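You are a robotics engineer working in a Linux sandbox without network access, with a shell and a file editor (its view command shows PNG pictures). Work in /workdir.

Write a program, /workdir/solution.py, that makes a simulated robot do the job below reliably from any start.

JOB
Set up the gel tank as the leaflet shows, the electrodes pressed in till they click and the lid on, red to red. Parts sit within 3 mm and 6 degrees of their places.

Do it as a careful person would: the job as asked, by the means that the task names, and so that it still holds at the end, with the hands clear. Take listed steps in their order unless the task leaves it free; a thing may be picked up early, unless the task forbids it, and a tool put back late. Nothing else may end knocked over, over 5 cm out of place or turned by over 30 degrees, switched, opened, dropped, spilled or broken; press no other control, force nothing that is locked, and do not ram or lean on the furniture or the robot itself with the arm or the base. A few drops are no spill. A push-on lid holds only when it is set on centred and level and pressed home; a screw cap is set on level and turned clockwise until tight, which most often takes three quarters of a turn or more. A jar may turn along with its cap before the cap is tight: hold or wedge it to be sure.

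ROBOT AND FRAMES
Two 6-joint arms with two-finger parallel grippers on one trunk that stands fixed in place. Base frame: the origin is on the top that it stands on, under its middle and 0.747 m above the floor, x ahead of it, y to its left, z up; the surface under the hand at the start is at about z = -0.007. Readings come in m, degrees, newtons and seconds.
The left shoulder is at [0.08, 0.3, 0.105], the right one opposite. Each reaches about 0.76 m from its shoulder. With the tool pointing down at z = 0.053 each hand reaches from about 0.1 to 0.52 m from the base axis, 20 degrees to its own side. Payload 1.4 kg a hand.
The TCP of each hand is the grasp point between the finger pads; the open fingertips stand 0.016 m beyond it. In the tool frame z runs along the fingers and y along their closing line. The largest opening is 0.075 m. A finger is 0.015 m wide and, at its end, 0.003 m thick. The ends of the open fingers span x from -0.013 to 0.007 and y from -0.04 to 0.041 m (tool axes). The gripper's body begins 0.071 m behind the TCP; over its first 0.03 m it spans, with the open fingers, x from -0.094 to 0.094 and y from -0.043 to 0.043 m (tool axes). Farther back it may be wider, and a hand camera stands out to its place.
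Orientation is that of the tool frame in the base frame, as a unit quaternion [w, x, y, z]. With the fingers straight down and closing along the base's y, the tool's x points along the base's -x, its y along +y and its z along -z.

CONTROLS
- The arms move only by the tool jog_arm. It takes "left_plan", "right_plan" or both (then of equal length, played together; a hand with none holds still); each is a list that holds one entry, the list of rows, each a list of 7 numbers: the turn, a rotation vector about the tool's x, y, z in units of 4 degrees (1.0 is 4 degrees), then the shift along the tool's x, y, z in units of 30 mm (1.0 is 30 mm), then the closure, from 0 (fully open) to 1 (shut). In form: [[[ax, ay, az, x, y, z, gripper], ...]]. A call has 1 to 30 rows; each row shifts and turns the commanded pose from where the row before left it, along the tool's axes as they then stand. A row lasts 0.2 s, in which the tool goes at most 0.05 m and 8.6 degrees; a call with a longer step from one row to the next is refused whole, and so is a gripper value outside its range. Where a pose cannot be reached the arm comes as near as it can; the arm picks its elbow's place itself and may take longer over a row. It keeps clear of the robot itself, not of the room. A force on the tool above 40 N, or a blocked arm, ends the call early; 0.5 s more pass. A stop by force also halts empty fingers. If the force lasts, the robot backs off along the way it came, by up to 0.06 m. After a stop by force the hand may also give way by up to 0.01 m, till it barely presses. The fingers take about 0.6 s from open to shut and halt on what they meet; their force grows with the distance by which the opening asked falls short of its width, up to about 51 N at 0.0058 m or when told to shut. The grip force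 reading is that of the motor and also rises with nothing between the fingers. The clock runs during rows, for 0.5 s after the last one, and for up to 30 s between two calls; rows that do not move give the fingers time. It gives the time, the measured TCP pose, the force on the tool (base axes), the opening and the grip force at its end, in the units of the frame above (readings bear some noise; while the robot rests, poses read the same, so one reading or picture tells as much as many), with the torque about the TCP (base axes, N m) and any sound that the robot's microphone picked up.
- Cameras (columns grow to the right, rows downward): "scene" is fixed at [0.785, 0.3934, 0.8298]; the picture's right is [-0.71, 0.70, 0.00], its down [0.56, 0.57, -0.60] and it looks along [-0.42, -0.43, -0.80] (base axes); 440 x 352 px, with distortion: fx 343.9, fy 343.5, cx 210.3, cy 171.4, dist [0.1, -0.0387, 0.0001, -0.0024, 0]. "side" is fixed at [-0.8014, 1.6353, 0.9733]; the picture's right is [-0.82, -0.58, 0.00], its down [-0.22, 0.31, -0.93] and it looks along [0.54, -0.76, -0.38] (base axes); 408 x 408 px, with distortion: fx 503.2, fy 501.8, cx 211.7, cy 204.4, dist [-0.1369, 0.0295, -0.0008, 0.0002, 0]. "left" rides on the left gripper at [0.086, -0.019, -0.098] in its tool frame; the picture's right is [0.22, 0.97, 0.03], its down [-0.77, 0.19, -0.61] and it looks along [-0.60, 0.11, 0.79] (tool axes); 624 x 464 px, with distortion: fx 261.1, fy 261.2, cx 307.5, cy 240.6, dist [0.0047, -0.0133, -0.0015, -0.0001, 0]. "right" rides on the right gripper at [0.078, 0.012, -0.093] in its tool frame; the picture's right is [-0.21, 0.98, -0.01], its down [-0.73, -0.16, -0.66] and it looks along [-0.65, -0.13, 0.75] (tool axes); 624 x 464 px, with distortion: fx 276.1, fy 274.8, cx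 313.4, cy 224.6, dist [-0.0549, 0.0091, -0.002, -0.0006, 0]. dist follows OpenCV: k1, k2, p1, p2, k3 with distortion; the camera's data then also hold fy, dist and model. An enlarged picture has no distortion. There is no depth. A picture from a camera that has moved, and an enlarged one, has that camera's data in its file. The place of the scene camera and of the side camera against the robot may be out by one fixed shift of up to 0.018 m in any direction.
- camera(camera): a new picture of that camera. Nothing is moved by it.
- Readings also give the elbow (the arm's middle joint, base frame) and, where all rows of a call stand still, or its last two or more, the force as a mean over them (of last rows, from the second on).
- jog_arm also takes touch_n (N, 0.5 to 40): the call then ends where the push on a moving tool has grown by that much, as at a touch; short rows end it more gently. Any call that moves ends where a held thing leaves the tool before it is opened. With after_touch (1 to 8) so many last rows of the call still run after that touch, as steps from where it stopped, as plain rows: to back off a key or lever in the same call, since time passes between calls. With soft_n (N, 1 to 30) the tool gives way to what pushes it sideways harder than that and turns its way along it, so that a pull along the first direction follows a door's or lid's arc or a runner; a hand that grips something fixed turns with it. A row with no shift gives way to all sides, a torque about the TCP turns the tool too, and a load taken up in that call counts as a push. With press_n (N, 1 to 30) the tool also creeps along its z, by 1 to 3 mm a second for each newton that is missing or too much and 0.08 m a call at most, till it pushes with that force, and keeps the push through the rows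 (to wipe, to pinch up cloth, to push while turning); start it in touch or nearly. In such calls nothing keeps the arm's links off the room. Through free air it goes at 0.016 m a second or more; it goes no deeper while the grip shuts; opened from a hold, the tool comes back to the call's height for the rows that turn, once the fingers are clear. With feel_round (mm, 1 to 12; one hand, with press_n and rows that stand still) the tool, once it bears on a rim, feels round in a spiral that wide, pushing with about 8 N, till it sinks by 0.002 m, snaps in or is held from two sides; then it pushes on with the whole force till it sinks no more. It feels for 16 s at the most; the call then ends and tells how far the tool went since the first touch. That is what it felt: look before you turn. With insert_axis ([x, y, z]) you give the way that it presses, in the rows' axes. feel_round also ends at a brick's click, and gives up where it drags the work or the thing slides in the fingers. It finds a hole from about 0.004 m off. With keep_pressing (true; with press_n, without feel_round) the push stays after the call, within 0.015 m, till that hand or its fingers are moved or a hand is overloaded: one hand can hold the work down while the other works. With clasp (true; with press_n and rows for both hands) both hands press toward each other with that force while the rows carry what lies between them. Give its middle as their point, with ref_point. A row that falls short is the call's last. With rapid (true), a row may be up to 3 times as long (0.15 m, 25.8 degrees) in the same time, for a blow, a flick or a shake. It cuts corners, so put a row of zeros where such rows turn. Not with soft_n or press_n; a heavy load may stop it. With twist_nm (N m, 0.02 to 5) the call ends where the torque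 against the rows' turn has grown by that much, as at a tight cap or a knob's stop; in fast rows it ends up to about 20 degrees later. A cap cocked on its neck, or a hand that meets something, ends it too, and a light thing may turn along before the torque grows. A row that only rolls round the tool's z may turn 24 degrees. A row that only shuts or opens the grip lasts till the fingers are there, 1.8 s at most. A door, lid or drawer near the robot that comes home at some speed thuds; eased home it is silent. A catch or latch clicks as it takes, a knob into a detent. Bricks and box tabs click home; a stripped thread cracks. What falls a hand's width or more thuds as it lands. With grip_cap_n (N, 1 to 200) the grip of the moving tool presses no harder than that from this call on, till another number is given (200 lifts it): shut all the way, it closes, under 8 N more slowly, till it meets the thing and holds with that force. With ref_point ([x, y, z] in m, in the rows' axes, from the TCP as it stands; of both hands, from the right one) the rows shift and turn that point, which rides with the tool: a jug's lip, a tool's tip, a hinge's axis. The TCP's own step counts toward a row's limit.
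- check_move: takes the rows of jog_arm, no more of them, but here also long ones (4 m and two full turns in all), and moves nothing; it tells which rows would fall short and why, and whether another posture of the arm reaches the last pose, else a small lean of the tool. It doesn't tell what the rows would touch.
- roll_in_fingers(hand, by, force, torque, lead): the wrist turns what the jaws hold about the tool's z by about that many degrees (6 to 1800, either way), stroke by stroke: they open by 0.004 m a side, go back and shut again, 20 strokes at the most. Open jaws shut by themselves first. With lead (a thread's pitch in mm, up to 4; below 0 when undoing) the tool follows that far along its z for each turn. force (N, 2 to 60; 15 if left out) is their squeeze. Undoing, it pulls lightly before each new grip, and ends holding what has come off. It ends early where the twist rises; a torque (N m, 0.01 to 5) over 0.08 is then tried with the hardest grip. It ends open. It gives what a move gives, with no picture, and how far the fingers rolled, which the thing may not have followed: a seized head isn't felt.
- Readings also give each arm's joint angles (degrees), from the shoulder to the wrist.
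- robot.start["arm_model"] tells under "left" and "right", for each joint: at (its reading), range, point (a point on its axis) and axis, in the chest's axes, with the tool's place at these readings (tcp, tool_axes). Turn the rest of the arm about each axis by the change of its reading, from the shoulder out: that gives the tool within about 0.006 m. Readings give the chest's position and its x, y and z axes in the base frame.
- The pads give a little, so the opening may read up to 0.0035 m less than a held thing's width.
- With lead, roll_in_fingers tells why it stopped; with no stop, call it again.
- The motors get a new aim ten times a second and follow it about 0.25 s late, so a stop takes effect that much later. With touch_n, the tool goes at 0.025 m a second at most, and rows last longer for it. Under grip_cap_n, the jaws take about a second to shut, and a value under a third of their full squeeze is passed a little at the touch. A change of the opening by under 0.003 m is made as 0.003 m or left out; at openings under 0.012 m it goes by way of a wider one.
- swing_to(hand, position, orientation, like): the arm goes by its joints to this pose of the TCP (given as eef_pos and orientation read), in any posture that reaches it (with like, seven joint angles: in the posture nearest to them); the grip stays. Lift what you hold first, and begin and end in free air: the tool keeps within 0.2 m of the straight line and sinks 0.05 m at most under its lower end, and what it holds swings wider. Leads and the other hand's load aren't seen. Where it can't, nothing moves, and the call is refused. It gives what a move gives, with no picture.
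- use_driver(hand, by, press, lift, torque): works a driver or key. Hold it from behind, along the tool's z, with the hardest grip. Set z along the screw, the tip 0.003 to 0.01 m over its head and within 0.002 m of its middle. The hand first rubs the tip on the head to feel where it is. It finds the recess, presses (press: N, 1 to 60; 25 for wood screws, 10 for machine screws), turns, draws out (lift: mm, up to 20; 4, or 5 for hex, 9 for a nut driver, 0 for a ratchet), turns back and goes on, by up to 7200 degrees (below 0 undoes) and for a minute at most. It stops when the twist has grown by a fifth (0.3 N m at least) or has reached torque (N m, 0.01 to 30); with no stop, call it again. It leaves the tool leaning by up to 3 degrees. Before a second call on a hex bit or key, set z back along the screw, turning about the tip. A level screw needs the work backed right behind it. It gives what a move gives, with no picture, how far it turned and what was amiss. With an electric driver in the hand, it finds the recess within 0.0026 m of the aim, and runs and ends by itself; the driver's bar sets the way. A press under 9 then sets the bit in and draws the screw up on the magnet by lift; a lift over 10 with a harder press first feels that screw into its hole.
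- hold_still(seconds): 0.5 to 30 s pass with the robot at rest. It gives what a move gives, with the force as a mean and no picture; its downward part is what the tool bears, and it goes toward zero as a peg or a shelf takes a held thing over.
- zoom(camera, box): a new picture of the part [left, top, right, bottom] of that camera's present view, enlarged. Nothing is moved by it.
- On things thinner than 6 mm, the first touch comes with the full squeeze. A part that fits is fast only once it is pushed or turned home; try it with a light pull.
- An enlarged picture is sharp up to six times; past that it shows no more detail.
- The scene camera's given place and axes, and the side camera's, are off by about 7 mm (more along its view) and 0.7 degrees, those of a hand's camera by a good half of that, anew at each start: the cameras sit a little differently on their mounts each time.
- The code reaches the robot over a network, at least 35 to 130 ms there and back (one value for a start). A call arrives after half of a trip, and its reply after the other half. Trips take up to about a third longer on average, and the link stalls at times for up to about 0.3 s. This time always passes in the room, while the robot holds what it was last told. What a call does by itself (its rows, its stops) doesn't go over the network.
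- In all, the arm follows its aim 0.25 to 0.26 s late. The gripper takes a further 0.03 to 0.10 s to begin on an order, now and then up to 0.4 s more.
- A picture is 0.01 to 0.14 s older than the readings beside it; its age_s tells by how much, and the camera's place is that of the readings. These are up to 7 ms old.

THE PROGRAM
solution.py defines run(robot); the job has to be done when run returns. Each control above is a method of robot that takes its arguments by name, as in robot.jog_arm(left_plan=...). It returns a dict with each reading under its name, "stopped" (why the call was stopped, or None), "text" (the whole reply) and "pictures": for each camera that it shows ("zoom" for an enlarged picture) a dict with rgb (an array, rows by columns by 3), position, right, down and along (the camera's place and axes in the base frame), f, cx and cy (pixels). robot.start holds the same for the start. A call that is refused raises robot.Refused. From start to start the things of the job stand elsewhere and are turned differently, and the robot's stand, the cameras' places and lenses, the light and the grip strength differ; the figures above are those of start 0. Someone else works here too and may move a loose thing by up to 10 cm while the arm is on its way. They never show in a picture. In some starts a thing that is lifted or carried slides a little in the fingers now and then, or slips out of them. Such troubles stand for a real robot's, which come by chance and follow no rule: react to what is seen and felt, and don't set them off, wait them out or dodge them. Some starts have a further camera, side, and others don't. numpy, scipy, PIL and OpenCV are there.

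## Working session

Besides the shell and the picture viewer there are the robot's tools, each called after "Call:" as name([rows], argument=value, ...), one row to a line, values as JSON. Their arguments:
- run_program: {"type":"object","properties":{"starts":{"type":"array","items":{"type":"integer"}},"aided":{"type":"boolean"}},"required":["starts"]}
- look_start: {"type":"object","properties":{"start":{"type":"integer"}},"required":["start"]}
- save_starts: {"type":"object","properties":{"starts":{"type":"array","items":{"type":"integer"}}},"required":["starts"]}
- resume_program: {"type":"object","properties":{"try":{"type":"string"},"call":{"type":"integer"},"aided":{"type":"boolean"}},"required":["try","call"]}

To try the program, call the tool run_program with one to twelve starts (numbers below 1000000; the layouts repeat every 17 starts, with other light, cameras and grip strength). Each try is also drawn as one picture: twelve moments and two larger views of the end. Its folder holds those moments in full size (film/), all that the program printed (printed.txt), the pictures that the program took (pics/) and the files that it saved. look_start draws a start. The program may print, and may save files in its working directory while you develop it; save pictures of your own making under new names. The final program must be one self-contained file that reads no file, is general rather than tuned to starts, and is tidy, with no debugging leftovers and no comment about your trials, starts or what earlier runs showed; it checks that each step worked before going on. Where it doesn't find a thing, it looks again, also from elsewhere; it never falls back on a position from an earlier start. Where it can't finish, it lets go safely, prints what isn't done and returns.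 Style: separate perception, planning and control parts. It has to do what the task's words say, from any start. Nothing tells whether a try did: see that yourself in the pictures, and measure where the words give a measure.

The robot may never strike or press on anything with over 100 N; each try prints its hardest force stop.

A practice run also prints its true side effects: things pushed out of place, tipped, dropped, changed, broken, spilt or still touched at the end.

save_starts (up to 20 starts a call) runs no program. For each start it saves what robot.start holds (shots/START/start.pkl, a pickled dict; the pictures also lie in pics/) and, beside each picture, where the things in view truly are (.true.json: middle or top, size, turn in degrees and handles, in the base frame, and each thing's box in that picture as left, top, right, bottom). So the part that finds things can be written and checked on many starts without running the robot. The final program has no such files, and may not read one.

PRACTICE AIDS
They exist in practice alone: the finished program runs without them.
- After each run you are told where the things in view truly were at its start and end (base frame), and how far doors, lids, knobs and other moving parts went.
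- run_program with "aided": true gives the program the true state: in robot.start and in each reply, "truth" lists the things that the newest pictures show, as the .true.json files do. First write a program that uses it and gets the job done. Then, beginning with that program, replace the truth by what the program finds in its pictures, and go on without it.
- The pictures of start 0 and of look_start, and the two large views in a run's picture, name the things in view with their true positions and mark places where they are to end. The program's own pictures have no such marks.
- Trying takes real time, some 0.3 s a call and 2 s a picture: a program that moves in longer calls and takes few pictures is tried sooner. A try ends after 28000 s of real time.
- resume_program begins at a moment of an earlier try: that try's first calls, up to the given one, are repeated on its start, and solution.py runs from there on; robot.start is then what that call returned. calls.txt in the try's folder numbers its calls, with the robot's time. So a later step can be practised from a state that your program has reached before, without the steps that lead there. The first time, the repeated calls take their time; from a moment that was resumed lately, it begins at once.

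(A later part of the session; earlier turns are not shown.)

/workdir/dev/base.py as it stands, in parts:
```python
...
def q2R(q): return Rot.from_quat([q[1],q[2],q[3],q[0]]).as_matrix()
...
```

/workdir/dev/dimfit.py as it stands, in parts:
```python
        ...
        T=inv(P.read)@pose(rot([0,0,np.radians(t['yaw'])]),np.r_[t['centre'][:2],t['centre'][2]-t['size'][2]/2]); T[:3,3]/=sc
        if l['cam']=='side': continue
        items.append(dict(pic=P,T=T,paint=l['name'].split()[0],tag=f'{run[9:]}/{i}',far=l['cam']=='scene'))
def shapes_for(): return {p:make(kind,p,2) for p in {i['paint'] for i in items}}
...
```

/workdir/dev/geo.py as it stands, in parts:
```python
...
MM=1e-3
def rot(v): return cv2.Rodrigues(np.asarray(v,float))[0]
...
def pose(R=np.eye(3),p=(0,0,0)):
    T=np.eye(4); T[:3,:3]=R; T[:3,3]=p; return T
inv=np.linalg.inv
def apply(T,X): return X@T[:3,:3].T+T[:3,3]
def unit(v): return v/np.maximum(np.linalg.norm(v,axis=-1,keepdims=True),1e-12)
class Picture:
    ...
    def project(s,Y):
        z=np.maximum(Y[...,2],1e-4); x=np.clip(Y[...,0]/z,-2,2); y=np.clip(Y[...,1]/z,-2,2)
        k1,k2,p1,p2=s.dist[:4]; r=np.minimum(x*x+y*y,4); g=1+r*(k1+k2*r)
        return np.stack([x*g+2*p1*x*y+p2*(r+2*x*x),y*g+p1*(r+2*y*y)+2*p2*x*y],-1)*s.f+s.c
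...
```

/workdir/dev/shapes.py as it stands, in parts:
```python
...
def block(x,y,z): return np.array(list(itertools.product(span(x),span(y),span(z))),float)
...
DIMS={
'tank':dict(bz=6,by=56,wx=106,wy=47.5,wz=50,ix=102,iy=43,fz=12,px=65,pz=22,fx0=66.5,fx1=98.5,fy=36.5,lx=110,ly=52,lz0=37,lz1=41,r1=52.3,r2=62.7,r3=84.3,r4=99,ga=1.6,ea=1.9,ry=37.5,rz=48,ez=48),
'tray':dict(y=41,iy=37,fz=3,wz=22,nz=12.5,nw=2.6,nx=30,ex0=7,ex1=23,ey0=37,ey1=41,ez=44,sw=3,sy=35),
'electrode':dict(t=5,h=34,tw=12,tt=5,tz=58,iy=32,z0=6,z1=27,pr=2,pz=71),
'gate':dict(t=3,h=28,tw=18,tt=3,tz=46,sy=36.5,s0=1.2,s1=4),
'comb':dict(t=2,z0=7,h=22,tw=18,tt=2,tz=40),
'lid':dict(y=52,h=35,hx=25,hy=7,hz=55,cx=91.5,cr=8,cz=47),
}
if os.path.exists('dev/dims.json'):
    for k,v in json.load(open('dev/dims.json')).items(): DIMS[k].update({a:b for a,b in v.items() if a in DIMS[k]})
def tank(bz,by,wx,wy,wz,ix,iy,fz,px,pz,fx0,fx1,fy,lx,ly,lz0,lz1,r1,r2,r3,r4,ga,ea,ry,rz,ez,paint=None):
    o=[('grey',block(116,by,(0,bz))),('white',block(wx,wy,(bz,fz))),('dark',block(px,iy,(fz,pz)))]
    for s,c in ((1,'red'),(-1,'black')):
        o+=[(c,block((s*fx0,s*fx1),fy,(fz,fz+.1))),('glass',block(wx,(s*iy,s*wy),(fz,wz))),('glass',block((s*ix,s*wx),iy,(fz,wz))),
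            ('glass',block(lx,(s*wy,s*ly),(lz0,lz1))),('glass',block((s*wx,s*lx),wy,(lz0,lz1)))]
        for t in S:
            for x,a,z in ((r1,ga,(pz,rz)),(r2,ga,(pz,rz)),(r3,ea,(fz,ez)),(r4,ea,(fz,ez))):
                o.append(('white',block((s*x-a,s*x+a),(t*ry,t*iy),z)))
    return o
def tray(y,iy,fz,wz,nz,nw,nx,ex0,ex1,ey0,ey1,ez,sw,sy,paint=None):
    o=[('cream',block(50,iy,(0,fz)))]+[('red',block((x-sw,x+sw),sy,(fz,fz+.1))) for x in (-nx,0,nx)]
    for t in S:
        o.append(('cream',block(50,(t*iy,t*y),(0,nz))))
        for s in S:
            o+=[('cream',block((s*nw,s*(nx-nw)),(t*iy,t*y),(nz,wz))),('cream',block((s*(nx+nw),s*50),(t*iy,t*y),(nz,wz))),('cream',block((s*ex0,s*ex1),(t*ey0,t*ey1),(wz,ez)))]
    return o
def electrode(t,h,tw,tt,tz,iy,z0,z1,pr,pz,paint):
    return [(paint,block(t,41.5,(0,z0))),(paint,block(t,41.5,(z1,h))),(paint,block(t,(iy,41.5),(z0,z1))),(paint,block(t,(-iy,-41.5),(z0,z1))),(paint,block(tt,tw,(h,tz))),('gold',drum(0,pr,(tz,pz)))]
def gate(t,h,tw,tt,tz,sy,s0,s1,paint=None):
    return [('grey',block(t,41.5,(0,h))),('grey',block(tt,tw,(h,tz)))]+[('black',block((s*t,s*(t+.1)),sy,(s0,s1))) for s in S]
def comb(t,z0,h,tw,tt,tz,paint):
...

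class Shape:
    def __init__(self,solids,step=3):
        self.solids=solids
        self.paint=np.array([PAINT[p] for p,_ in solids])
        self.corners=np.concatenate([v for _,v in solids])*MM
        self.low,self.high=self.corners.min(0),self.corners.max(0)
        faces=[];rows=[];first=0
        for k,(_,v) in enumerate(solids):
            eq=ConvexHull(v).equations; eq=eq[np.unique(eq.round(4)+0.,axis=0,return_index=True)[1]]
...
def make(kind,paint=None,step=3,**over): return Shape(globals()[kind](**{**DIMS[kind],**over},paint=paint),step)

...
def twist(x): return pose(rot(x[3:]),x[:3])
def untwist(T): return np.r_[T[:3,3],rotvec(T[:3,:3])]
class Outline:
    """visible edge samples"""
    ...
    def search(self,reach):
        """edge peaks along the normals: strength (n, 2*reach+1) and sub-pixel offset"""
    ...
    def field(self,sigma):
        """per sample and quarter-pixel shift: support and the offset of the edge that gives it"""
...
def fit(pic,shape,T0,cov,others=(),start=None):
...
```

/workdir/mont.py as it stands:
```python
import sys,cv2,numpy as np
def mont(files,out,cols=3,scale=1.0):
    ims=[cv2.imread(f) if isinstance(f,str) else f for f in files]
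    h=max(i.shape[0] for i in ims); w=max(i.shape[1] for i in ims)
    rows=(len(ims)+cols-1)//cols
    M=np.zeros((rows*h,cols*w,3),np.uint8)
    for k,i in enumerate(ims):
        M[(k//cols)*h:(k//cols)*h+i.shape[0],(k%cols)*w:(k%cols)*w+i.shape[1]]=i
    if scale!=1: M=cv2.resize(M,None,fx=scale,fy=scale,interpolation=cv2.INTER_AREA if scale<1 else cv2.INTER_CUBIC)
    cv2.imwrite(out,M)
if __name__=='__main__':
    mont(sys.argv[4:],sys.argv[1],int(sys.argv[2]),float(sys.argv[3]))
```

Call:
run_program(starts=[7,13], aided=true)

```text
start 7: the program ran to its end; ended at 22 s after 37 calls; force stops 0; side effects: none; picture: runs/007_start7/film.png
truly, at the start (base frame, m): gel tray middle [0.47, -0.299, 0.023], turned 50.0 degrees; casting gate middle [0.416, -0.374, 0.024], turned 111.0 degrees; casting gate middle [0.406, -0.421, 0.024], turned 99.0 degrees; blue gel comb middle [0.282, -0.392, 0.025], turned -88.0 degrees; green gel comb middle [0.279, -0.304, 0.025], turned 92.0 degrees; orange gel comb middle [0.281, -0.348, 0.025], turned 92.0 degrees; gel tank lid middle [0.371, 0.119, 0.029], turned 96.0 degrees; black electrode middle [0.263, 0.122, 0.037], turned -88.0 degrees; red electrode middle [0.266, 0.059, 0.037], turned 92.0 degrees; teal lab t-shirt middle [0.31, 0.395, 0.04], its own corners (two of the hem, then the upper outer ends) [[0.348, 0.494, -0.004], [0.331, 0.462, -0.004], [0.266, 0.491, 0.025], [0.28, 0.49, -0.002]], the middle of its top edge [0.29, 0.336, 0.073], 12% lying open; gel tank leaflet middle [0.602, 0.215, 0.127], turned -84.0 degrees; gel tank kit board middle [0.333, -0.123, 0.01], turned -88.0 degrees; gel tank middle [0.279, -0.125, 0.026], turned -88.0 degrees; luer adapter middle [0.403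, 0.43, -0.165], turned -88.0 degrees; luer adapter middle [0.456, 0.432, -0.165], turned -88.0 degrees; port stopper middle [0.514, 0.434, -0.166], turned -88.0 degrees
truly, at the end (base frame, m): gel tray middle [0.47, -0.299, 0.023], turned 50.0 degrees; casting gate middle [0.416, -0.374, 0.024], turned 111.0 degrees; casting gate middle [0.406, -0.421, 0.024], turned 99.0 degrees; blue gel comb middle [0.282, -0.392, 0.025], turned -88.0 degrees; green gel comb middle [0.279, -0.304, 0.025], turned 92.0 degrees; orange gel comb middle [0.281, -0.348, 0.025], turned 92.0 degrees; gel tank lid middle [0.371, 0.119, 0.029], turned 96.0 degrees; black electrode middle [0.263, 0.122, 0.037], turned -88.0 degrees; red electrode middle [0.266, 0.059, 0.037], turned 92.0 degrees; gel tank middle [0.279, -0.125, 0.026], turned -88.0 degrees; gel tank kit board middle [0.333, -0.123, 0.01], turned -88.0 degrees; gel tank leaflet middle [0.602, 0.215, 0.127], turned -84.0 degrees; teal lab t-shirt middle [0.31, 0.395, 0.039], its own corners (two of the hem, then the upper outer ends) [[0.348, 0.494, -0.004], [0.331, 0.462, -0.004], [0.267, 0.49, 0.024], [0.28, 0.489, -0.002]], the middle of its top edge [0.29, 0.335, 0.071], 13% lying open; vacuum manifold kit board middle [0.498, 0.128, -0.18], turned -88.0 degrees
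0.0749 0.1;0.0491 0.1;0.023 0.1;0.0109 0.0;0.0 41.9;0.0749 0.2;0.0491 0.1;0.023 0.0;0.0109 0.1;0.0 41.4;

start 13: the program ran to its end; ended at 24 s after 37 calls; force stops 0; side effects: none; picture: runs/007_start13/film.png
truly, at the start (base frame, m): gel tray middle [0.5, -0.296, 0.023], turned 15.0 degrees; casting gate middle [0.384, -0.429, 0.027], turned -65.0 degrees; casting gate middle [0.39, -0.46, 0.027], turned 99.0 degrees; blue gel comb middle [0.282, -0.41, 0.028], turned -88.0 degrees; green gel comb middle [0.28, -0.322, 0.028], turned -89.0 degrees; orange gel comb middle [0.272, -0.352, 0.024], turned 83.0 degrees; gel tank lid middle [0.391, 0.091, 0.031], turned 98.0 degrees; black electrode middle [0.268, 0.106, 0.04], turned -88.0 degrees; red electrode middle [0.269, 0.043, 0.04], turned 92.0 degrees; teal lab t-shirt middle [0.318, 0.378, 0.042], its own corners (two of the hem, then the upper outer ends) [[0.356, 0.476, -0.002], [0.339, 0.445, -0.002], [0.274, 0.474, 0.028], [0.288, 0.473, 0.001]], the middle of its top edge [0.298, 0.318, 0.075], 13% lying open; gel tank leaflet middle [0.599, 0.188, 0.129], turned -90.0 degrees; vacuum manifold kit board middle [0.503, 0.109, -0.177], turned -88.0 degrees; gel tank middle [0.281, -0.142, 0.029], turned -88.0 degrees; gel tank kit board middle [0.335, -0.14, 0.012], turned -88.0 degrees
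truly, at the end (base frame, m): gel tray middle [0.5, -0.296, 0.023], turned 15.0 degrees; casting gate middle [0.384, -0.429, 0.027], turned -65.0 degrees; casting gate middle [0.39, -0.46, 0.027], turned 99.0 degrees; blue gel comb middle [0.282, -0.41, 0.028], turned -88.0 degrees; green gel comb middle [0.28, -0.322, 0.028], turned -89.0 degrees; orange gel comb middle [0.272, -0.352, 0.024], turned 83.0 degrees; gel tank lid middle [0.391, 0.091, 0.031], turned 98.0 degrees; black electrode middle [0.268, 0.106, 0.04], turned -88.0 degrees; red electrode middle [0.269, 0.043, 0.04], turned 92.0 degrees; gel tank middle [0.281, -0.142, 0.029], turned -88.0 degrees; gel tank kit board middle [0.335, -0.14, 0.012], turned -88.0 degrees; gel tank leaflet middle [0.599, 0.188, 0.129], turned -90.0 degrees; teal lab t-shirt middle [0.317, 0.377, 0.042], its own corners (two of the hem, then the upper outer ends) [[0.356, 0.476, -0.002], [0.339, 0.445, -0.002], [0.275, 0.473, 0.027], [0.288, 0.472, 0.001]], the middle of its top edge [0.296, 0.316, 0.073], 13% lying open; vacuum manifold kit board middle [0.503, 0.109, -0.177], turned -88.0 degrees
0.0751 0.1;0.0488 0.1;0.0229 0.0;0.0111 0.1;0.0 43.4;0.0751 0.2;0.0488 0.0;0.0229 0.0;0.0111 0.1;0.0 43.1;
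```

```bash
cd /workdir; python3 - <<'E'
import sys; sys.path[:0]=['dev','.']
import pickle,cv2
from mont import mont
L=pickle.load(open('runs/007_start13/log.pkl','rb'))
Z=[l for l in L if 'name' in l]
print([(l['cam'],l['w']) for l in Z])
ims=[Z[i]['r']['pictures']['zoom']['rgb'][...,::-1] for i in (1,5,8,2,3,9)]
mont([cv2.resize(i,(624,int(624*i.shape[0]/i.shape[1]))) for i in ims],'tmp/a.png',3,1)
E
```

```text
[('right', 0.0751), ('right', 0.0488), ('scene', 0.0488), ('side', 0.0488), ('right', 0.0229), ('right', 0.0111), ('right', 0.0), ('left', 0.0751), ('left', 0.0488), ('scene', 0.0488), ('side', 0.0488), ('left', 0.0229), ('left', 0.0111), ('left', 0.0)]
```

View /workdir/tmp/a.png

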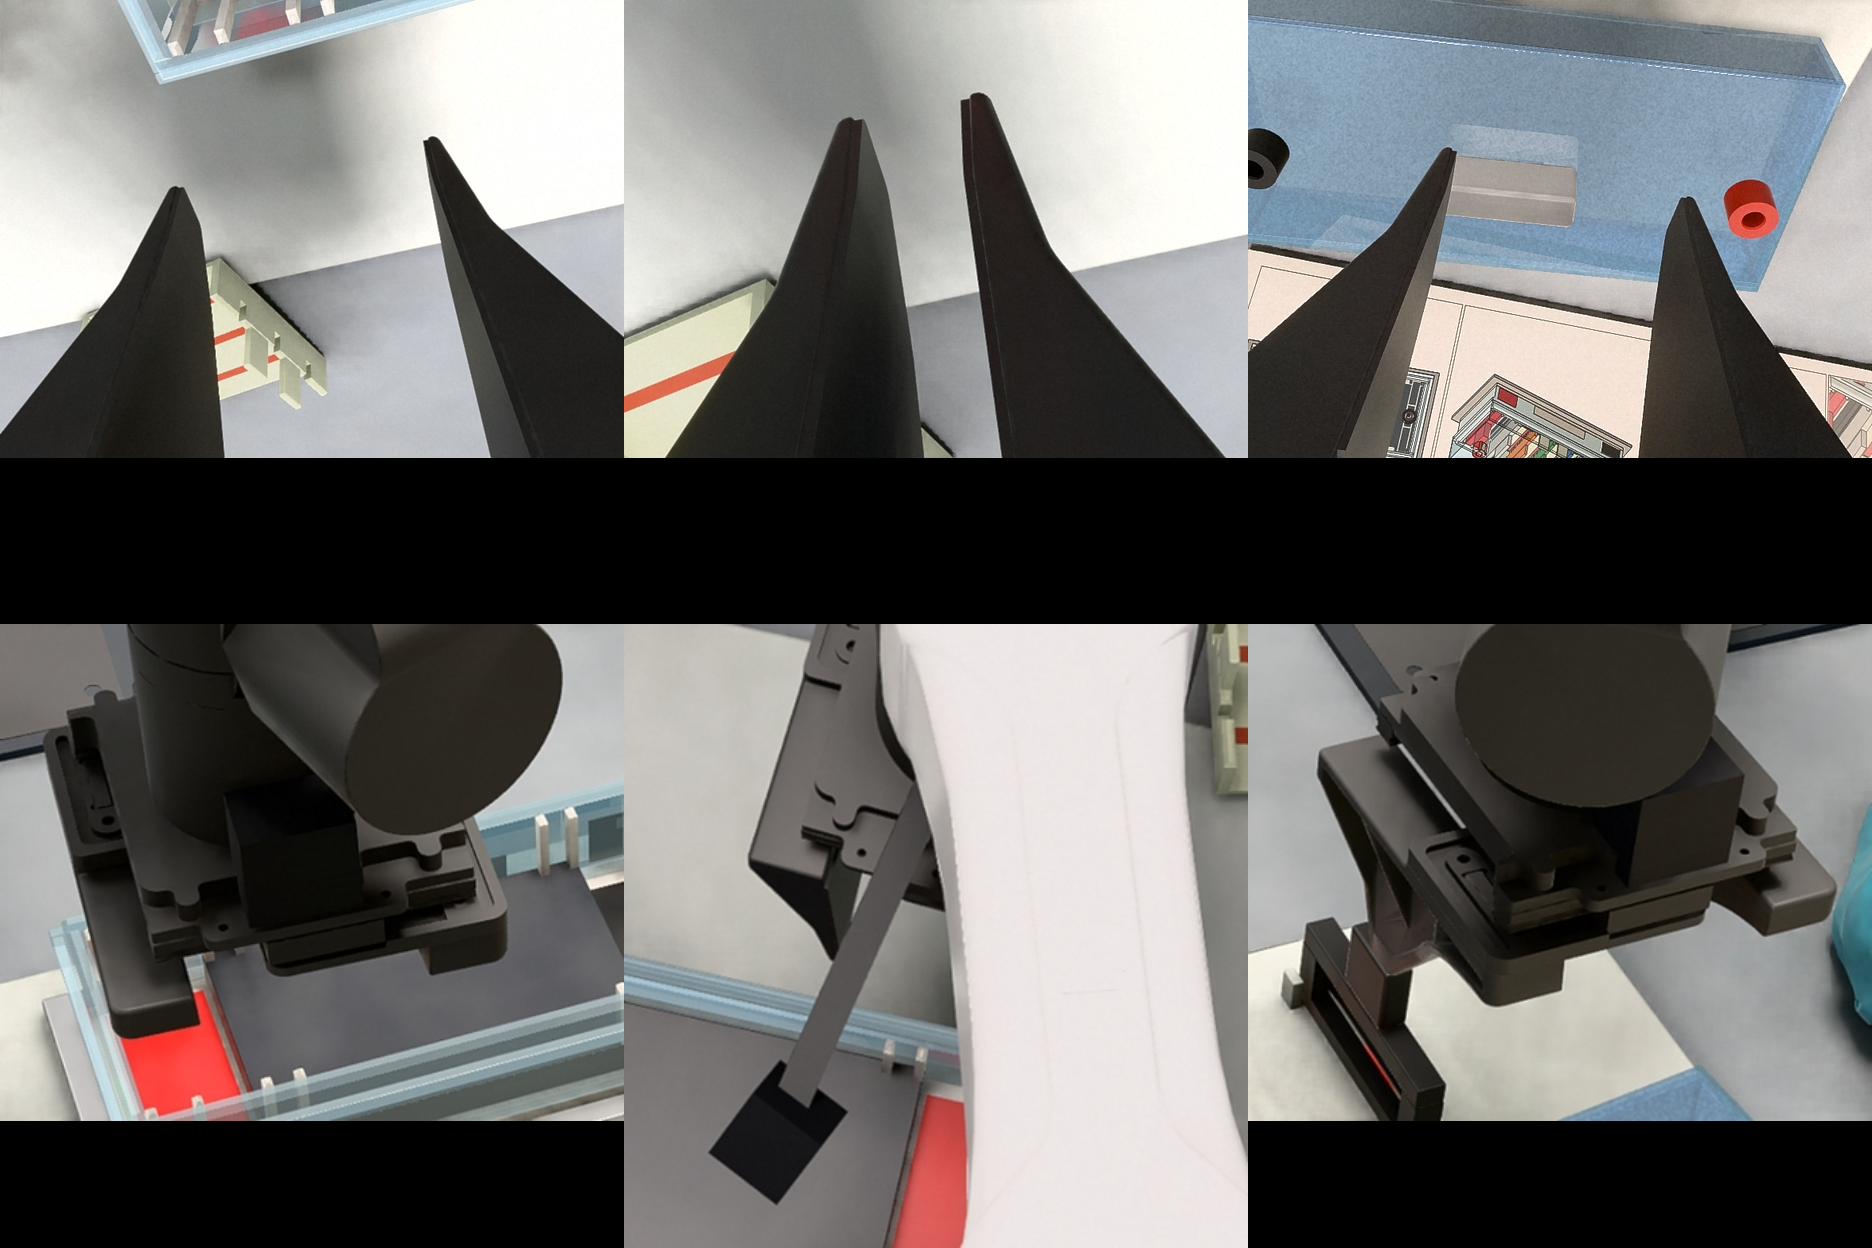

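```bash
cd /workdir; export OMP_NUM_THREADS=1; cat > /tmp/t.py <<'E'
import sys; sys.path[:0]=['dev','.']
from geo import *
import pickle
from scipy.optimize import least_squares
L=pickle.load(open('runs/007_start13/log.pkl','rb'))
Z=[l for l in L if 'name' in l]
d0=dict(xa=5,xb=-5,zt=16,zb=16,xk=0,zk=0,tk=5,xf=-40,xo=0,to=25)
obs=[(1,0,[((183,187),-1,'xa,0,zt'),((199,225),-1,'xb,0,zb'),((112,295),-1,'xk,tk,zk'),((424,141),1,'xa,0,zt'),((428,178),1,'xb,0,zb'),((492,221),1,'xk,tk,zk'),((222,455),-1,'xb,0,zb,xf,0,-55'),((491,455),1,'xb,0,zb,xf,0,-55'),((0,425),-1,'xk,tk,zk,xo,to,-55'),((622,328),1,'xk,tk,zk,xo,to,-55')]),
(5,624,[((861,120),-1,'xa,0,zt'),((888,192),-1,'xb,0,zb'),((775,288),-1,'xk,tk,zk'),((961,100),1,'xa,0,zt'),((1047,248),1,'xk,tk,zk'),((923,455),-1,'xb,0,zb,xf,0,-55'),((667,455),-1,'xk,tk,zk,xo,to,-55'),((1224,455),1,'xk,tk,zk,xo,to,-55')]),
(8,1248,[((1456,150),-1,'xa,0,zt'),((1393,232),-1,'xk,tk,zk'),((1682,198),1,'xa,0,zt'),((1667,234),1,'xb,0,zb'),((1740,302),1,'xk,tk,zk'),((1646,455),1,'xb,0,zb,xf,0,-55')])]
def res(x):
    d=dict(zip(d0,x)); out=[]
    for i,off,pts in obs:
        l=Z[i]; P=Picture(l['r']['pictures']['zoom']); k=len(d0)+3*(i==8)
        T=inv(P.read)@pose(l['R'],l['p'])@pose(p=x[k:k+3]*1e-3)
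        for u,s,e in pts:
            X=np.array(eval(e,{},d)).reshape(-1,3)*1e-3; X[:,1]=s*(X[:,1]+l['w']/2)
            v=P.project(apply(T,X))-(np.array(u)-[off,0])
            out+=list(v[0]) if len(v)==1 else [(lambda a,b:a[0]*b[1]-a[1]*b[0])(v[0],unit(v[1]-v[0]))]
    return np.r_[out,x[len(d0):]/3]
s=least_squares(res,np.r_[list(d0.values()),np.zeros(6)])
print({k:round(float(v),1) for k,v in zip(d0,s.x)},s.x[-6:].round(1),np.abs(s.fun).max())
E
python3 /tmp/t.py; for k in tray electrode gate comb lid; do python3 dev/dimfit.py $k .35 | tail -1;  python3 dev/dimfit.py $k .45 | tail -1; done
```

```text
{'xa': 3.0, 'xb': -7.7, 'zt': 15.3, 'zb': 16.2, 'xk': 3.8, 'zk': -11.9, 'tk': 6.9, 'xf': -57.5, 'xo': 3.5, 'to': 25.9} [ 1.3 -1.4  0.1 -1.3  1.9 -0.1] 8.9601278674902
y=41.34(0.03) iy=37.19(0.03) fz=1.41(0.09) wz=19.77(0.10) nz=11.46(0.15) nw=2.46(0.03) nx=29.95(0.02) ex0=7.33(0.04) ex1=22.67(0.04) ey0=37.70(0.03) ey1=40.90(0.03) ez=40.77(0.12) sw=2.98(0.01) sy=35.96(0.04) 12 0.7545100694498444
y=41.34(0.03) iy=37.19(0.03) fz=1.42(0.10) wz=19.76(0.10) nz=11.44(0.15) nw=2.46(0.03) nx=29.95(0.02) ex0=7.32(0.04) ex1=22.68(0.04) ey0=37.73(0.03) ey1=40.92(0.03) ez=40.75(0.12) sw=2.98(0.01) sy=35.95(0.04) 12 0.7433230723887846
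t=4.92(0.01) h=31.03(0.13) tw=12.49(0.02) tt=4.81(0.01) tz=53.89(0.20) iy=32.05(0.03) z0=5.74(0.07) z1=23.88(0.12) pr=1.87(0.02) pz=71.00(1.00) 35 0.6689859371005968
t=4.92(0.01) h=30.96(0.13) tw=12.52(0.02) tt=4.81(0.01) tz=53.84(0.20) iy=32.04(0.03) z0=5.84(0.07) z1=23.54(0.12) pr=1.88(0.02) pz=71.00(1.00) 35 0.6816192199865274
t=3.03(0.03) h=25.71(0.26) tw=17.66(0.05) tt=2.59(0.03) tz=43.20(0.40) sy=36.08(0.10) s0=0.19(0.06) s1=3.26(0.07) 10 0.7195794698915358
t=3.04(0.02) h=26.08(0.26) tw=17.70(0.04) tt=2.53(0.03) tz=43.77(0.40) sy=36.11(0.09) s0=0.20(0.06) s1=3.34(0.07) 10 0.7843900209576378
t=2.02(0.01) z0=7.96(0.56) h=23.37(0.55) tw=17.67(0.02) tt=1.84(0.01) tz=39.42(0.55) 38 0.5399565774824385
t=2.03(0.01) z0=8.76(0.56) h=23.80(0.55) tw=17.61(0.02) tt=1.82(0.01) tz=39.47(0.55) 32 0.6279159907176932
y=51.94(0.04) h=35.17(0.20) hx=24.63(0.06) hy=6.91(0.03) hz=54.22(0.23) cx=90.97(0.06) cr=9.08(0.02) cz=48.48(0.22) 14 0.7400093659960535
y=51.94(0.04) h=35.17(0.20) hx=24.63(0.06) hy=6.91(0.03) hz=54.23(0.23) cx=90.97(0.06) cr=9.08(0.02) cz=48.48(0.22) 14 0.740154762275352
```

```bash
cd /workdir; python3 - <<'E'
import cv2,numpy as np
from mont import mont
ims=[]
for k,idx in (('tray',(0,)),('electrode',(0,3)),('gate',(1,)),('comb',(2,)),('tank',(5,))):
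    M=cv2.imread(f'tmp/{k}.png'); h=M.shape[0]//2; w=M.shape[1]//3
    for i in idx: ims.append(M[i//3*h:(i//3+1)*h,i%3*w:(i%3+1)*w])
mont(ims,'tmp/a.png',3)
E
```

```text
(no output)
```

View /workdir/tmp/a.png

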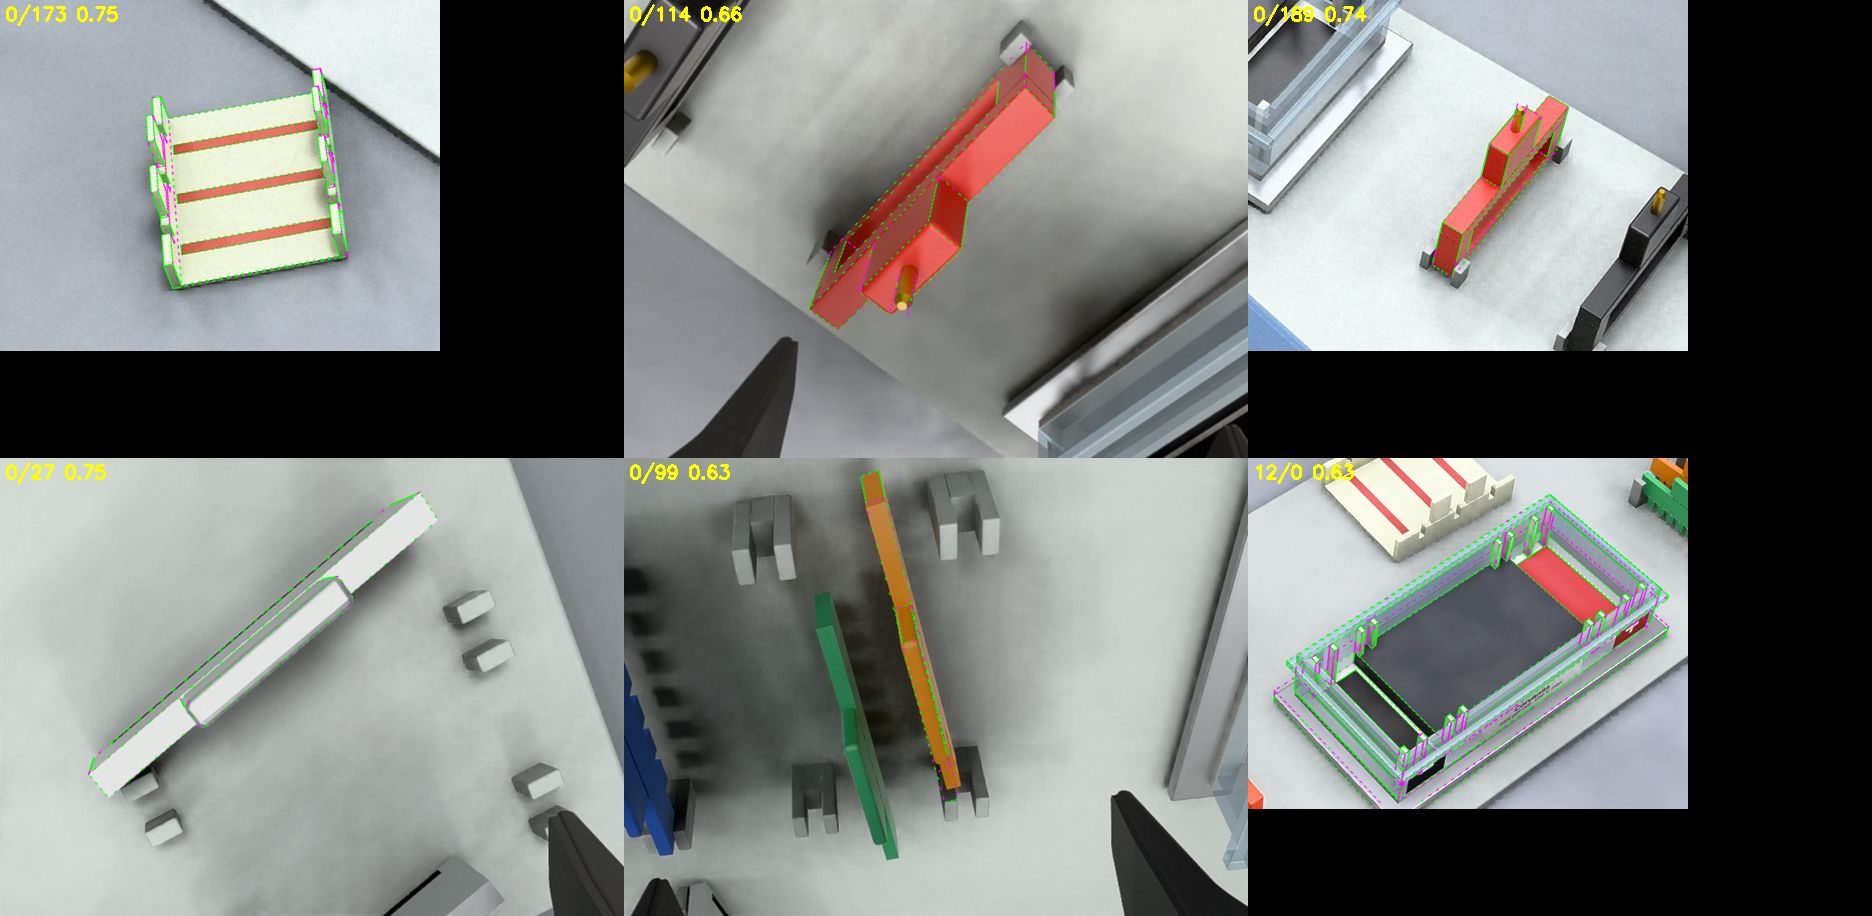

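```bash
cd /workdir; python3 - <<'E'
import sys; sys.path[:0]=['dev','.']
import pickle,cv2,json
from geo import *
from mont import mont
ims=[]
def rect(P,t,th,sc,turn=0,k=.2,y0=0):
    T=pose(rot([0,0,np.radians(t['yaw']+turn)]),np.r_[t['centre'][:2],t['foot_top_z'][0]])
    e=(inv(T)@P.read)[:3,3]; sg=np.sign(e[0])
    yy,zz=np.meshgrid((np.arange(600)-300)*k+y0,(430-np.arange(530))*k)
    u=P.project(apply(inv(P.read)@T,np.stack([yy*0+sg*th,yy,zz],-1)*sc*1e-3)).astype(np.float32)
    return cv2.remap(P.rgb[...,::-1].copy(),u,None,cv2.INTER_CUBIC),abs(unit(e)[0])
TT=json.load(open('shots/1/pics/000_scene.true.json'))['things']
for f,name,th in (('008','red electrode',5),('009','green gel comb',2),('010','casting gate',3)):
    d=json.load(open(f'runs/002_start1/pics/{f}_zoom.json')); d['rgb']=cv2.imread(f'runs/002_start1/pics/{f}_zoom.png')[...,::-1]
    ims.append(rect(Picture(d),[t for t in TT if t['name']==name][-1],th,.955)[0])
for run,i,name,th,turn,sc,y0 in (('005_start10',218,'gel tray',41,90,.927,0),('005_start10',234,'red electrode',5,0,.927,0),('006_start13',4,'gel tank',56,90,.974,75)):
    L=pickle.load(open(f'runs/{run}/log.pkl','rb'))
    ims.append(rect(Picture(L[i]['r']['pictures']['zoom']),[t for t in L[-1]['r']['truth'] if t['name']==name][-1],th,sc,turn,y0=y0)[0])
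mont(ims,'tmp/a.png',3)
E
```

```text
(no output)
```

View /workdir/tmp/a.png

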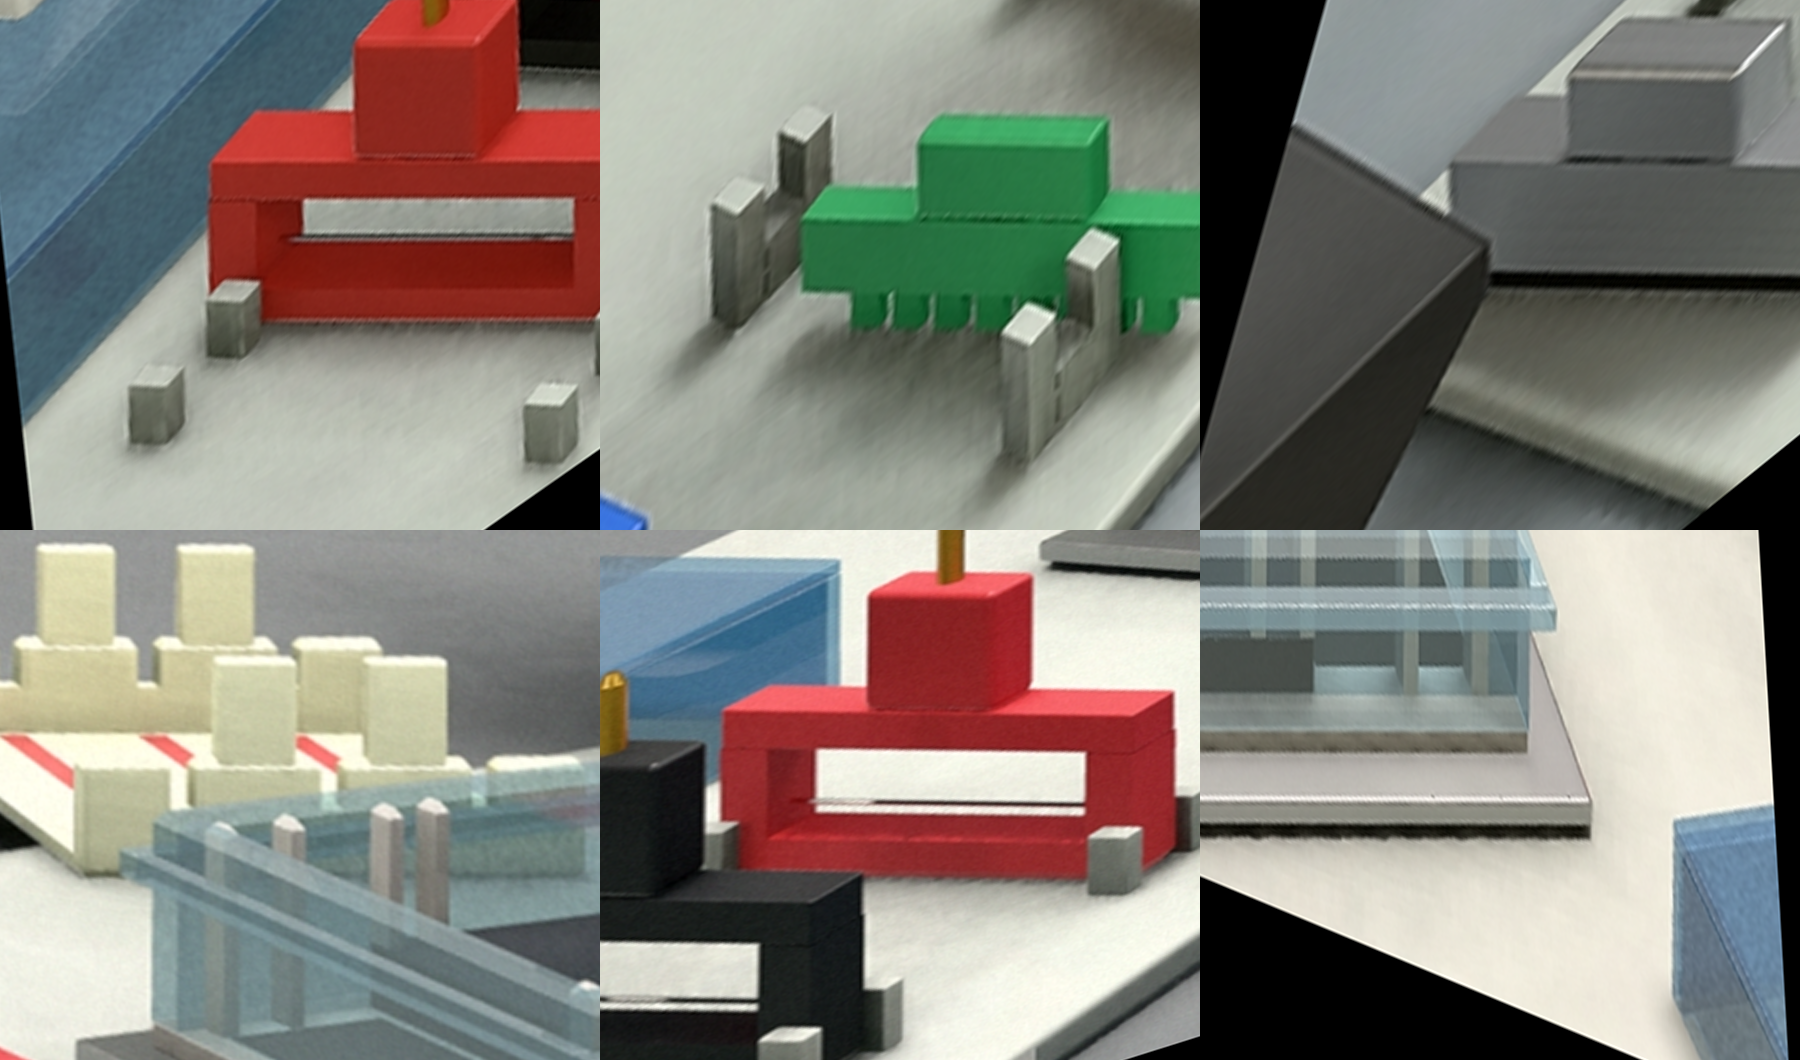

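```bash
cd /workdir; export OMP_NUM_THREADS=1; python3 - <<'E'
import json
s=open('dev/shapes.py').read()
s=s.replace("'tray':dict(y=41","'tray':dict(b=2,y=41").replace("def tray(y,","def tray(b,y,").replace("block(50,iy,(0,fz))","block(50,iy,(b,fz))").replace("(t*iy,t*y),(0,nz))","(t*iy,t*y),(b,nz))")
s=s.replace("'electrode':dict(t=5","'electrode':dict(b=2,t=5").replace("def electrode(t,","def electrode(b,t,").replace("block(t,41.5,(0,z0))","block(t,41.5,(b,z0))")
s=s.replace("'gate':dict(t=3","'gate':dict(b=1,t=3").replace("def gate(t,","def gate(b,t,").replace("block(t,41.5,(0,h))","block(t,41.5,(b,h))")
s=s.replace("o=[('grey',block(116,by,(0,bz)))","o=[('black',block(116,by,(0,2.3))),('grey',block(116,by,(2.3,bz)))")
s=s.replace("'lid':dict(y=52","'fingers':dict(xa=3,xb=-7.7,zt=16,t0=3,xk=3.8,zk=-12,tk=6.9,xf=-57.5,xo=4,to=26),\n'lid':dict(y=52")
s=s.replace("class Shape:","""def fingers(xa,xb,zt,t0,xk,zk,tk,xf,xo,to,paint):
    w=paint*500; o=[]
    for s in S:
        tip,neck,root=(block(x,(s*w,s*(w+t)),(z,)) for x,t,z in (((xa,xb),t0,zt),((xk,xb+(xf-xb)*(zt-zk)/(zt+55)),tk,zk),((xo,xf),to,-55)))
        o+=[('black',np.r_[tip,neck]),('black',np.r_[neck,root])]
    return o
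class Shape:""")
open('dev/shapes.py','w').write(s)
d=json.load(open('dev/dims.json'))
d['tank'].update(bz=8,by=56)
d['tray'].update(fz=4.4,wz=22.7,nz=14.4,ez=43.7)
d['gate'].update(h=28,s0=2.2,s1=5.3,tz=45.7)
d['electrode'].update(h=34,tz=57.4,z0=8.7,z1=26.9)
d['comb'].update(z0=9,h=24,tz=39.7)
json.dump(d,open('dev/dims.json','w'))
s=open('dev/dimfit.py').read()
s=s.replace("        if l['cam']=='side': continue\n","").replace("far=l['cam']=='scene'","far=l['cam'] in('scene','side')")
open('dev/dimfit.py','w').write(s)
E
python3 dev/dimfit.py tank .5 wz | tail -1; python3 dev/dimfit.py tray .55 ez| tail -1; python3 dev/dimfit.py gate .55 h| tail -1; python3 dev/dimfit.py electrode .55 h| tail -1; python3 dev/dimfit.py comb .55 h| tail -1
cat > dev/fingfit.py <<'E'
import sys; sys.path[:0]=['dev','.']
from shapes import *
from base import q2R
import shapes,pickle,time
from mont import mont
items=[]
for s in range(20):
    r=pickle.load(open(f'shots/{s}/start.pkl','rb'))
    for side in ('left','right'):
        P=Picture(r['pictures'][side]); items.append(dict(pic=P,w=r[side+'_width'],T=inv(P.read)@pose(q2R(r[side+'_orientation']),r[side+'_eef_pos']),tag=f'{s}{side[0]}',pw=1))
for run in ('007_start7','007_start13'):
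    for l in pickle.load(open(f'runs/{run}/log.pkl','rb')):
        if l['kind']=='pic' and l['cam']==l['side'] and l['w']>.005:
            P=Picture(list(l['r']['pictures'].values())[0]); items.append(dict(pic=P,w=l['w'],T=inv(P.read)@pose(l['R'],l['p']),tag=run[9:]+l['side'][0]+'z'*('name' in l)+' %.0f'%(l['w']*1e3),pw=.1))
def mk(w):
    sh=make('fingers',w,2); k=(sh.point[:,2]>-.045)&(np.abs(sh.point[:,2]-DIMS['fingers']['zk']*MM)>1e-5)
    for a in 'point tangent free n1 n2 smooth length own solid'.split(): setattr(sh,a,getattr(sh,a)[k])
    sh.ijt=[v[k] for v in sh.ijt]; sh.smooth[:]=True
    return sh
cov=np.diag([.004]*3+[.006]*3)**2
D=DIMS['fingers']; names=list(D)
for outer in range(2):
  for it in items: it['o']=fit(it['pic'],mk(it['w']),it['T'],cov)
  for sg in [3,2,2,1.5,1,1]:
    H=np.eye(len(names)); g=np.zeros(len(names))
    cor=lambda **o:np.concatenate([v for _,v in shapes.fingers(**{**D,**o},paint=.02)])*MM
    dC=np.stack([(cor(**{n:D[n]+.01})-cor())/.01 for n in names],-1)
    for it in items:
        sh=mk(it['w']); o=Outline(it['pic'],sh,it['o'].T,most=2000); o.search(int(3*sg)); s,r=o.field(sg)(np.zeros(len(o.k)))
        i,j,t=(v[o.k] for v in sh.ijt); Jd=np.einsum('ni,nij->nj',o.J[:,:3],dC[i]*(1-t[...,None])+dC[j]*t[...,None])
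        Pr=inv(cov)*it['pw']*3
        w=s*o.weight; A=o.J.T@(o.J*w[:,None])+Pr; B=o.J.T@(Jd*w[:,None]); b=o.J.T@(w*r)-Pr@untwist(inv(it['T'])@o.T)
        H+=Jd.T@(Jd*w[:,None])-B.T@inv(A)@B; g+=Jd.T@(w*r)-B.T@inv(A)@b
        o.support=s; o.quality=s@o.weight/o.weight.sum(); it.update(o=o,ABb=(A,B,b))
    d=np.linalg.solve(H,g)
    for n,v in zip(names,d): D[n]+=v
    for it in items:
        A,B,b=it['ABb']; it['o'].T=it['o'].T@twist(np.linalg.solve(A,b-B@d))
  print(' '.join(f'{n}={D[n]:.2f}({s:.2f})' for n,s in zip(names,np.sqrt(np.diag(inv(H))))),np.mean([i['o'].quality for i in items]))
E=np.array([untwist(inv(it['T'])@it['o'].T)*([1e3]*3+[57.3]*3) for it in items])
print(E[:40].mean(0).round(2),E[:40].std(0).round(2),np.abs(E[:40]).max(0).round(2))
for it,e in list(zip(items,E))[40:56]: print(it['tag'],e.round(2),round(it['o'].quality,2))
json.dump(DIMS,open('dev/dims.json','w'))
E
python3 dev/fingfit.py
```

```text
bz=10.07(0.10) by=55.74(0.04) wx=106.84(0.05) wy=48.39(0.03) ix=100.62(0.05) iy=42.29(0.02) fz=13.41(0.05) px=64.28(0.03) pz=25.62(0.06) fx0=66.46(0.04) fx1=99.76(0.04) fy=37.27(0.03) lx=110.77(0.06) ly=52.41(0.05) lz0=39.29(0.10) lz1=43.76(0.07) r1=52.47(0.03) r2=62.76(0.04) r3=84.53(0.04) r4=99.02(0.04) ga=1.55(0.01) ea=1.63(0.01) ry=37.78(0.03) rz=49.58(0.06) ez=49.65(0.06) 21 0.6061294238520285
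b=2.83(0.12) y=41.33(0.03) iy=37.19(0.03) fz=4.36(0.08) wz=22.71(0.07) nz=14.41(0.14) nw=2.47(0.03) nx=29.95(0.02) ex0=7.32(0.04) ex1=22.68(0.04) ey0=37.72(0.03) ey1=40.90(0.03) sw=2.98(0.01) sy=35.95(0.04) 11 0.7607532022764188
b=2.13(0.16) t=3.05(0.02) tw=17.71(0.04) tt=2.49(0.02) tz=45.74(0.11) sy=36.10(0.08) s0=2.28(0.16) s1=5.35(0.14) 12 0.7923639764686413
b=2.27(0.10) t=4.93(0.01) tw=12.48(0.01) tt=4.76(0.01) tz=57.44(0.07) iy=32.07(0.03) z0=8.34(0.09) z1=26.59(0.05) pr=1.89(0.02) pz=71.00(1.00) 39 0.6878726144648784
t=2.05(0.01) z0=9.06(0.08) tw=17.59(0.02) tt=1.79(0.01) tz=39.67(0.07) 27 0.6459205689210512
xa=5.43(0.28) xb=-7.25(0.29) zt=14.19(0.31) t0=2.70(0.03) xk=7.04(0.28) zk=-15.19(0.33) tk=7.02(0.04) xf=-55.28(0.36) xo=9.10(0.32) to=21.73(0.19) 0.8173007606265785
xa=5.46(0.28) xb=-7.26(0.29) zt=14.17(0.31) t0=2.68(0.03) xk=7.10(0.28) zk=-15.23(0.33) tk=6.99(0.04) xf=-55.22(0.36) xo=9.14(0.32) to=21.70(0.19) 0.8174941539022748
[ 0.19 -0.11 -0.07  0.04  0.03 -0.01] [4.26 2.41 3.28 0.19 0.07 0.19] [9.57 6.49 6.84 0.44 0.19 0.3 ]
7r 75 [-7.62  2.41 -2.37  0.29 -0.14 -0.67] 0.92
7rz 75 [-7.87  2.63 -1.67  0.24  0.18 -0.32] 0.78
7r 49 [-7.43  2.58 -3.06  0.53 -0.74 -0.54] 0.88
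7rz 49 [-8.11  2.66 -1.33  0.52 -0.37 -0.19] 0.85
7r 23 [-6.88  2.77 -2.83  0.88 -0.87  1.22] 0.85
7rz 23 [-7.29  2.79 -1.95  0.77 -0.89 -0.03] 0.69
7r 11 [-5.84  2.87 -3.7   0.84 -1.01  1.67] 0.8
7rz 11 [-5.76  3.05 -3.99  0.91 -1.52  0.15] 0.68
7l 75 [0.19 0.41 3.31 0.08 0.27 0.45] 0.85
7lz 75 [ 0.02  0.56  4.17 -0.03  0.67  0.13] 0.77
7l 49 [ 0.4   0.49  3.16 -0.26 -0.15 -0.09] 0.82
7lz 49 [-0.    0.73  4.38 -0.39  0.03 -0.37] 0.83
7l 23 [ 1.38 -0.    1.92 -0.64 -0.56 -1.29] 0.8
7lz 23 [ 0.81  0.43  3.46 -0.65 -0.43 -0.37] 0.67
7l 11 [ 2.33 -0.09  1.01 -0.65 -0.78 -1.77] 0.76
7lz 11 [ 2.2   0.14  1.43 -0.75 -1.   -0.63] 0.68
```

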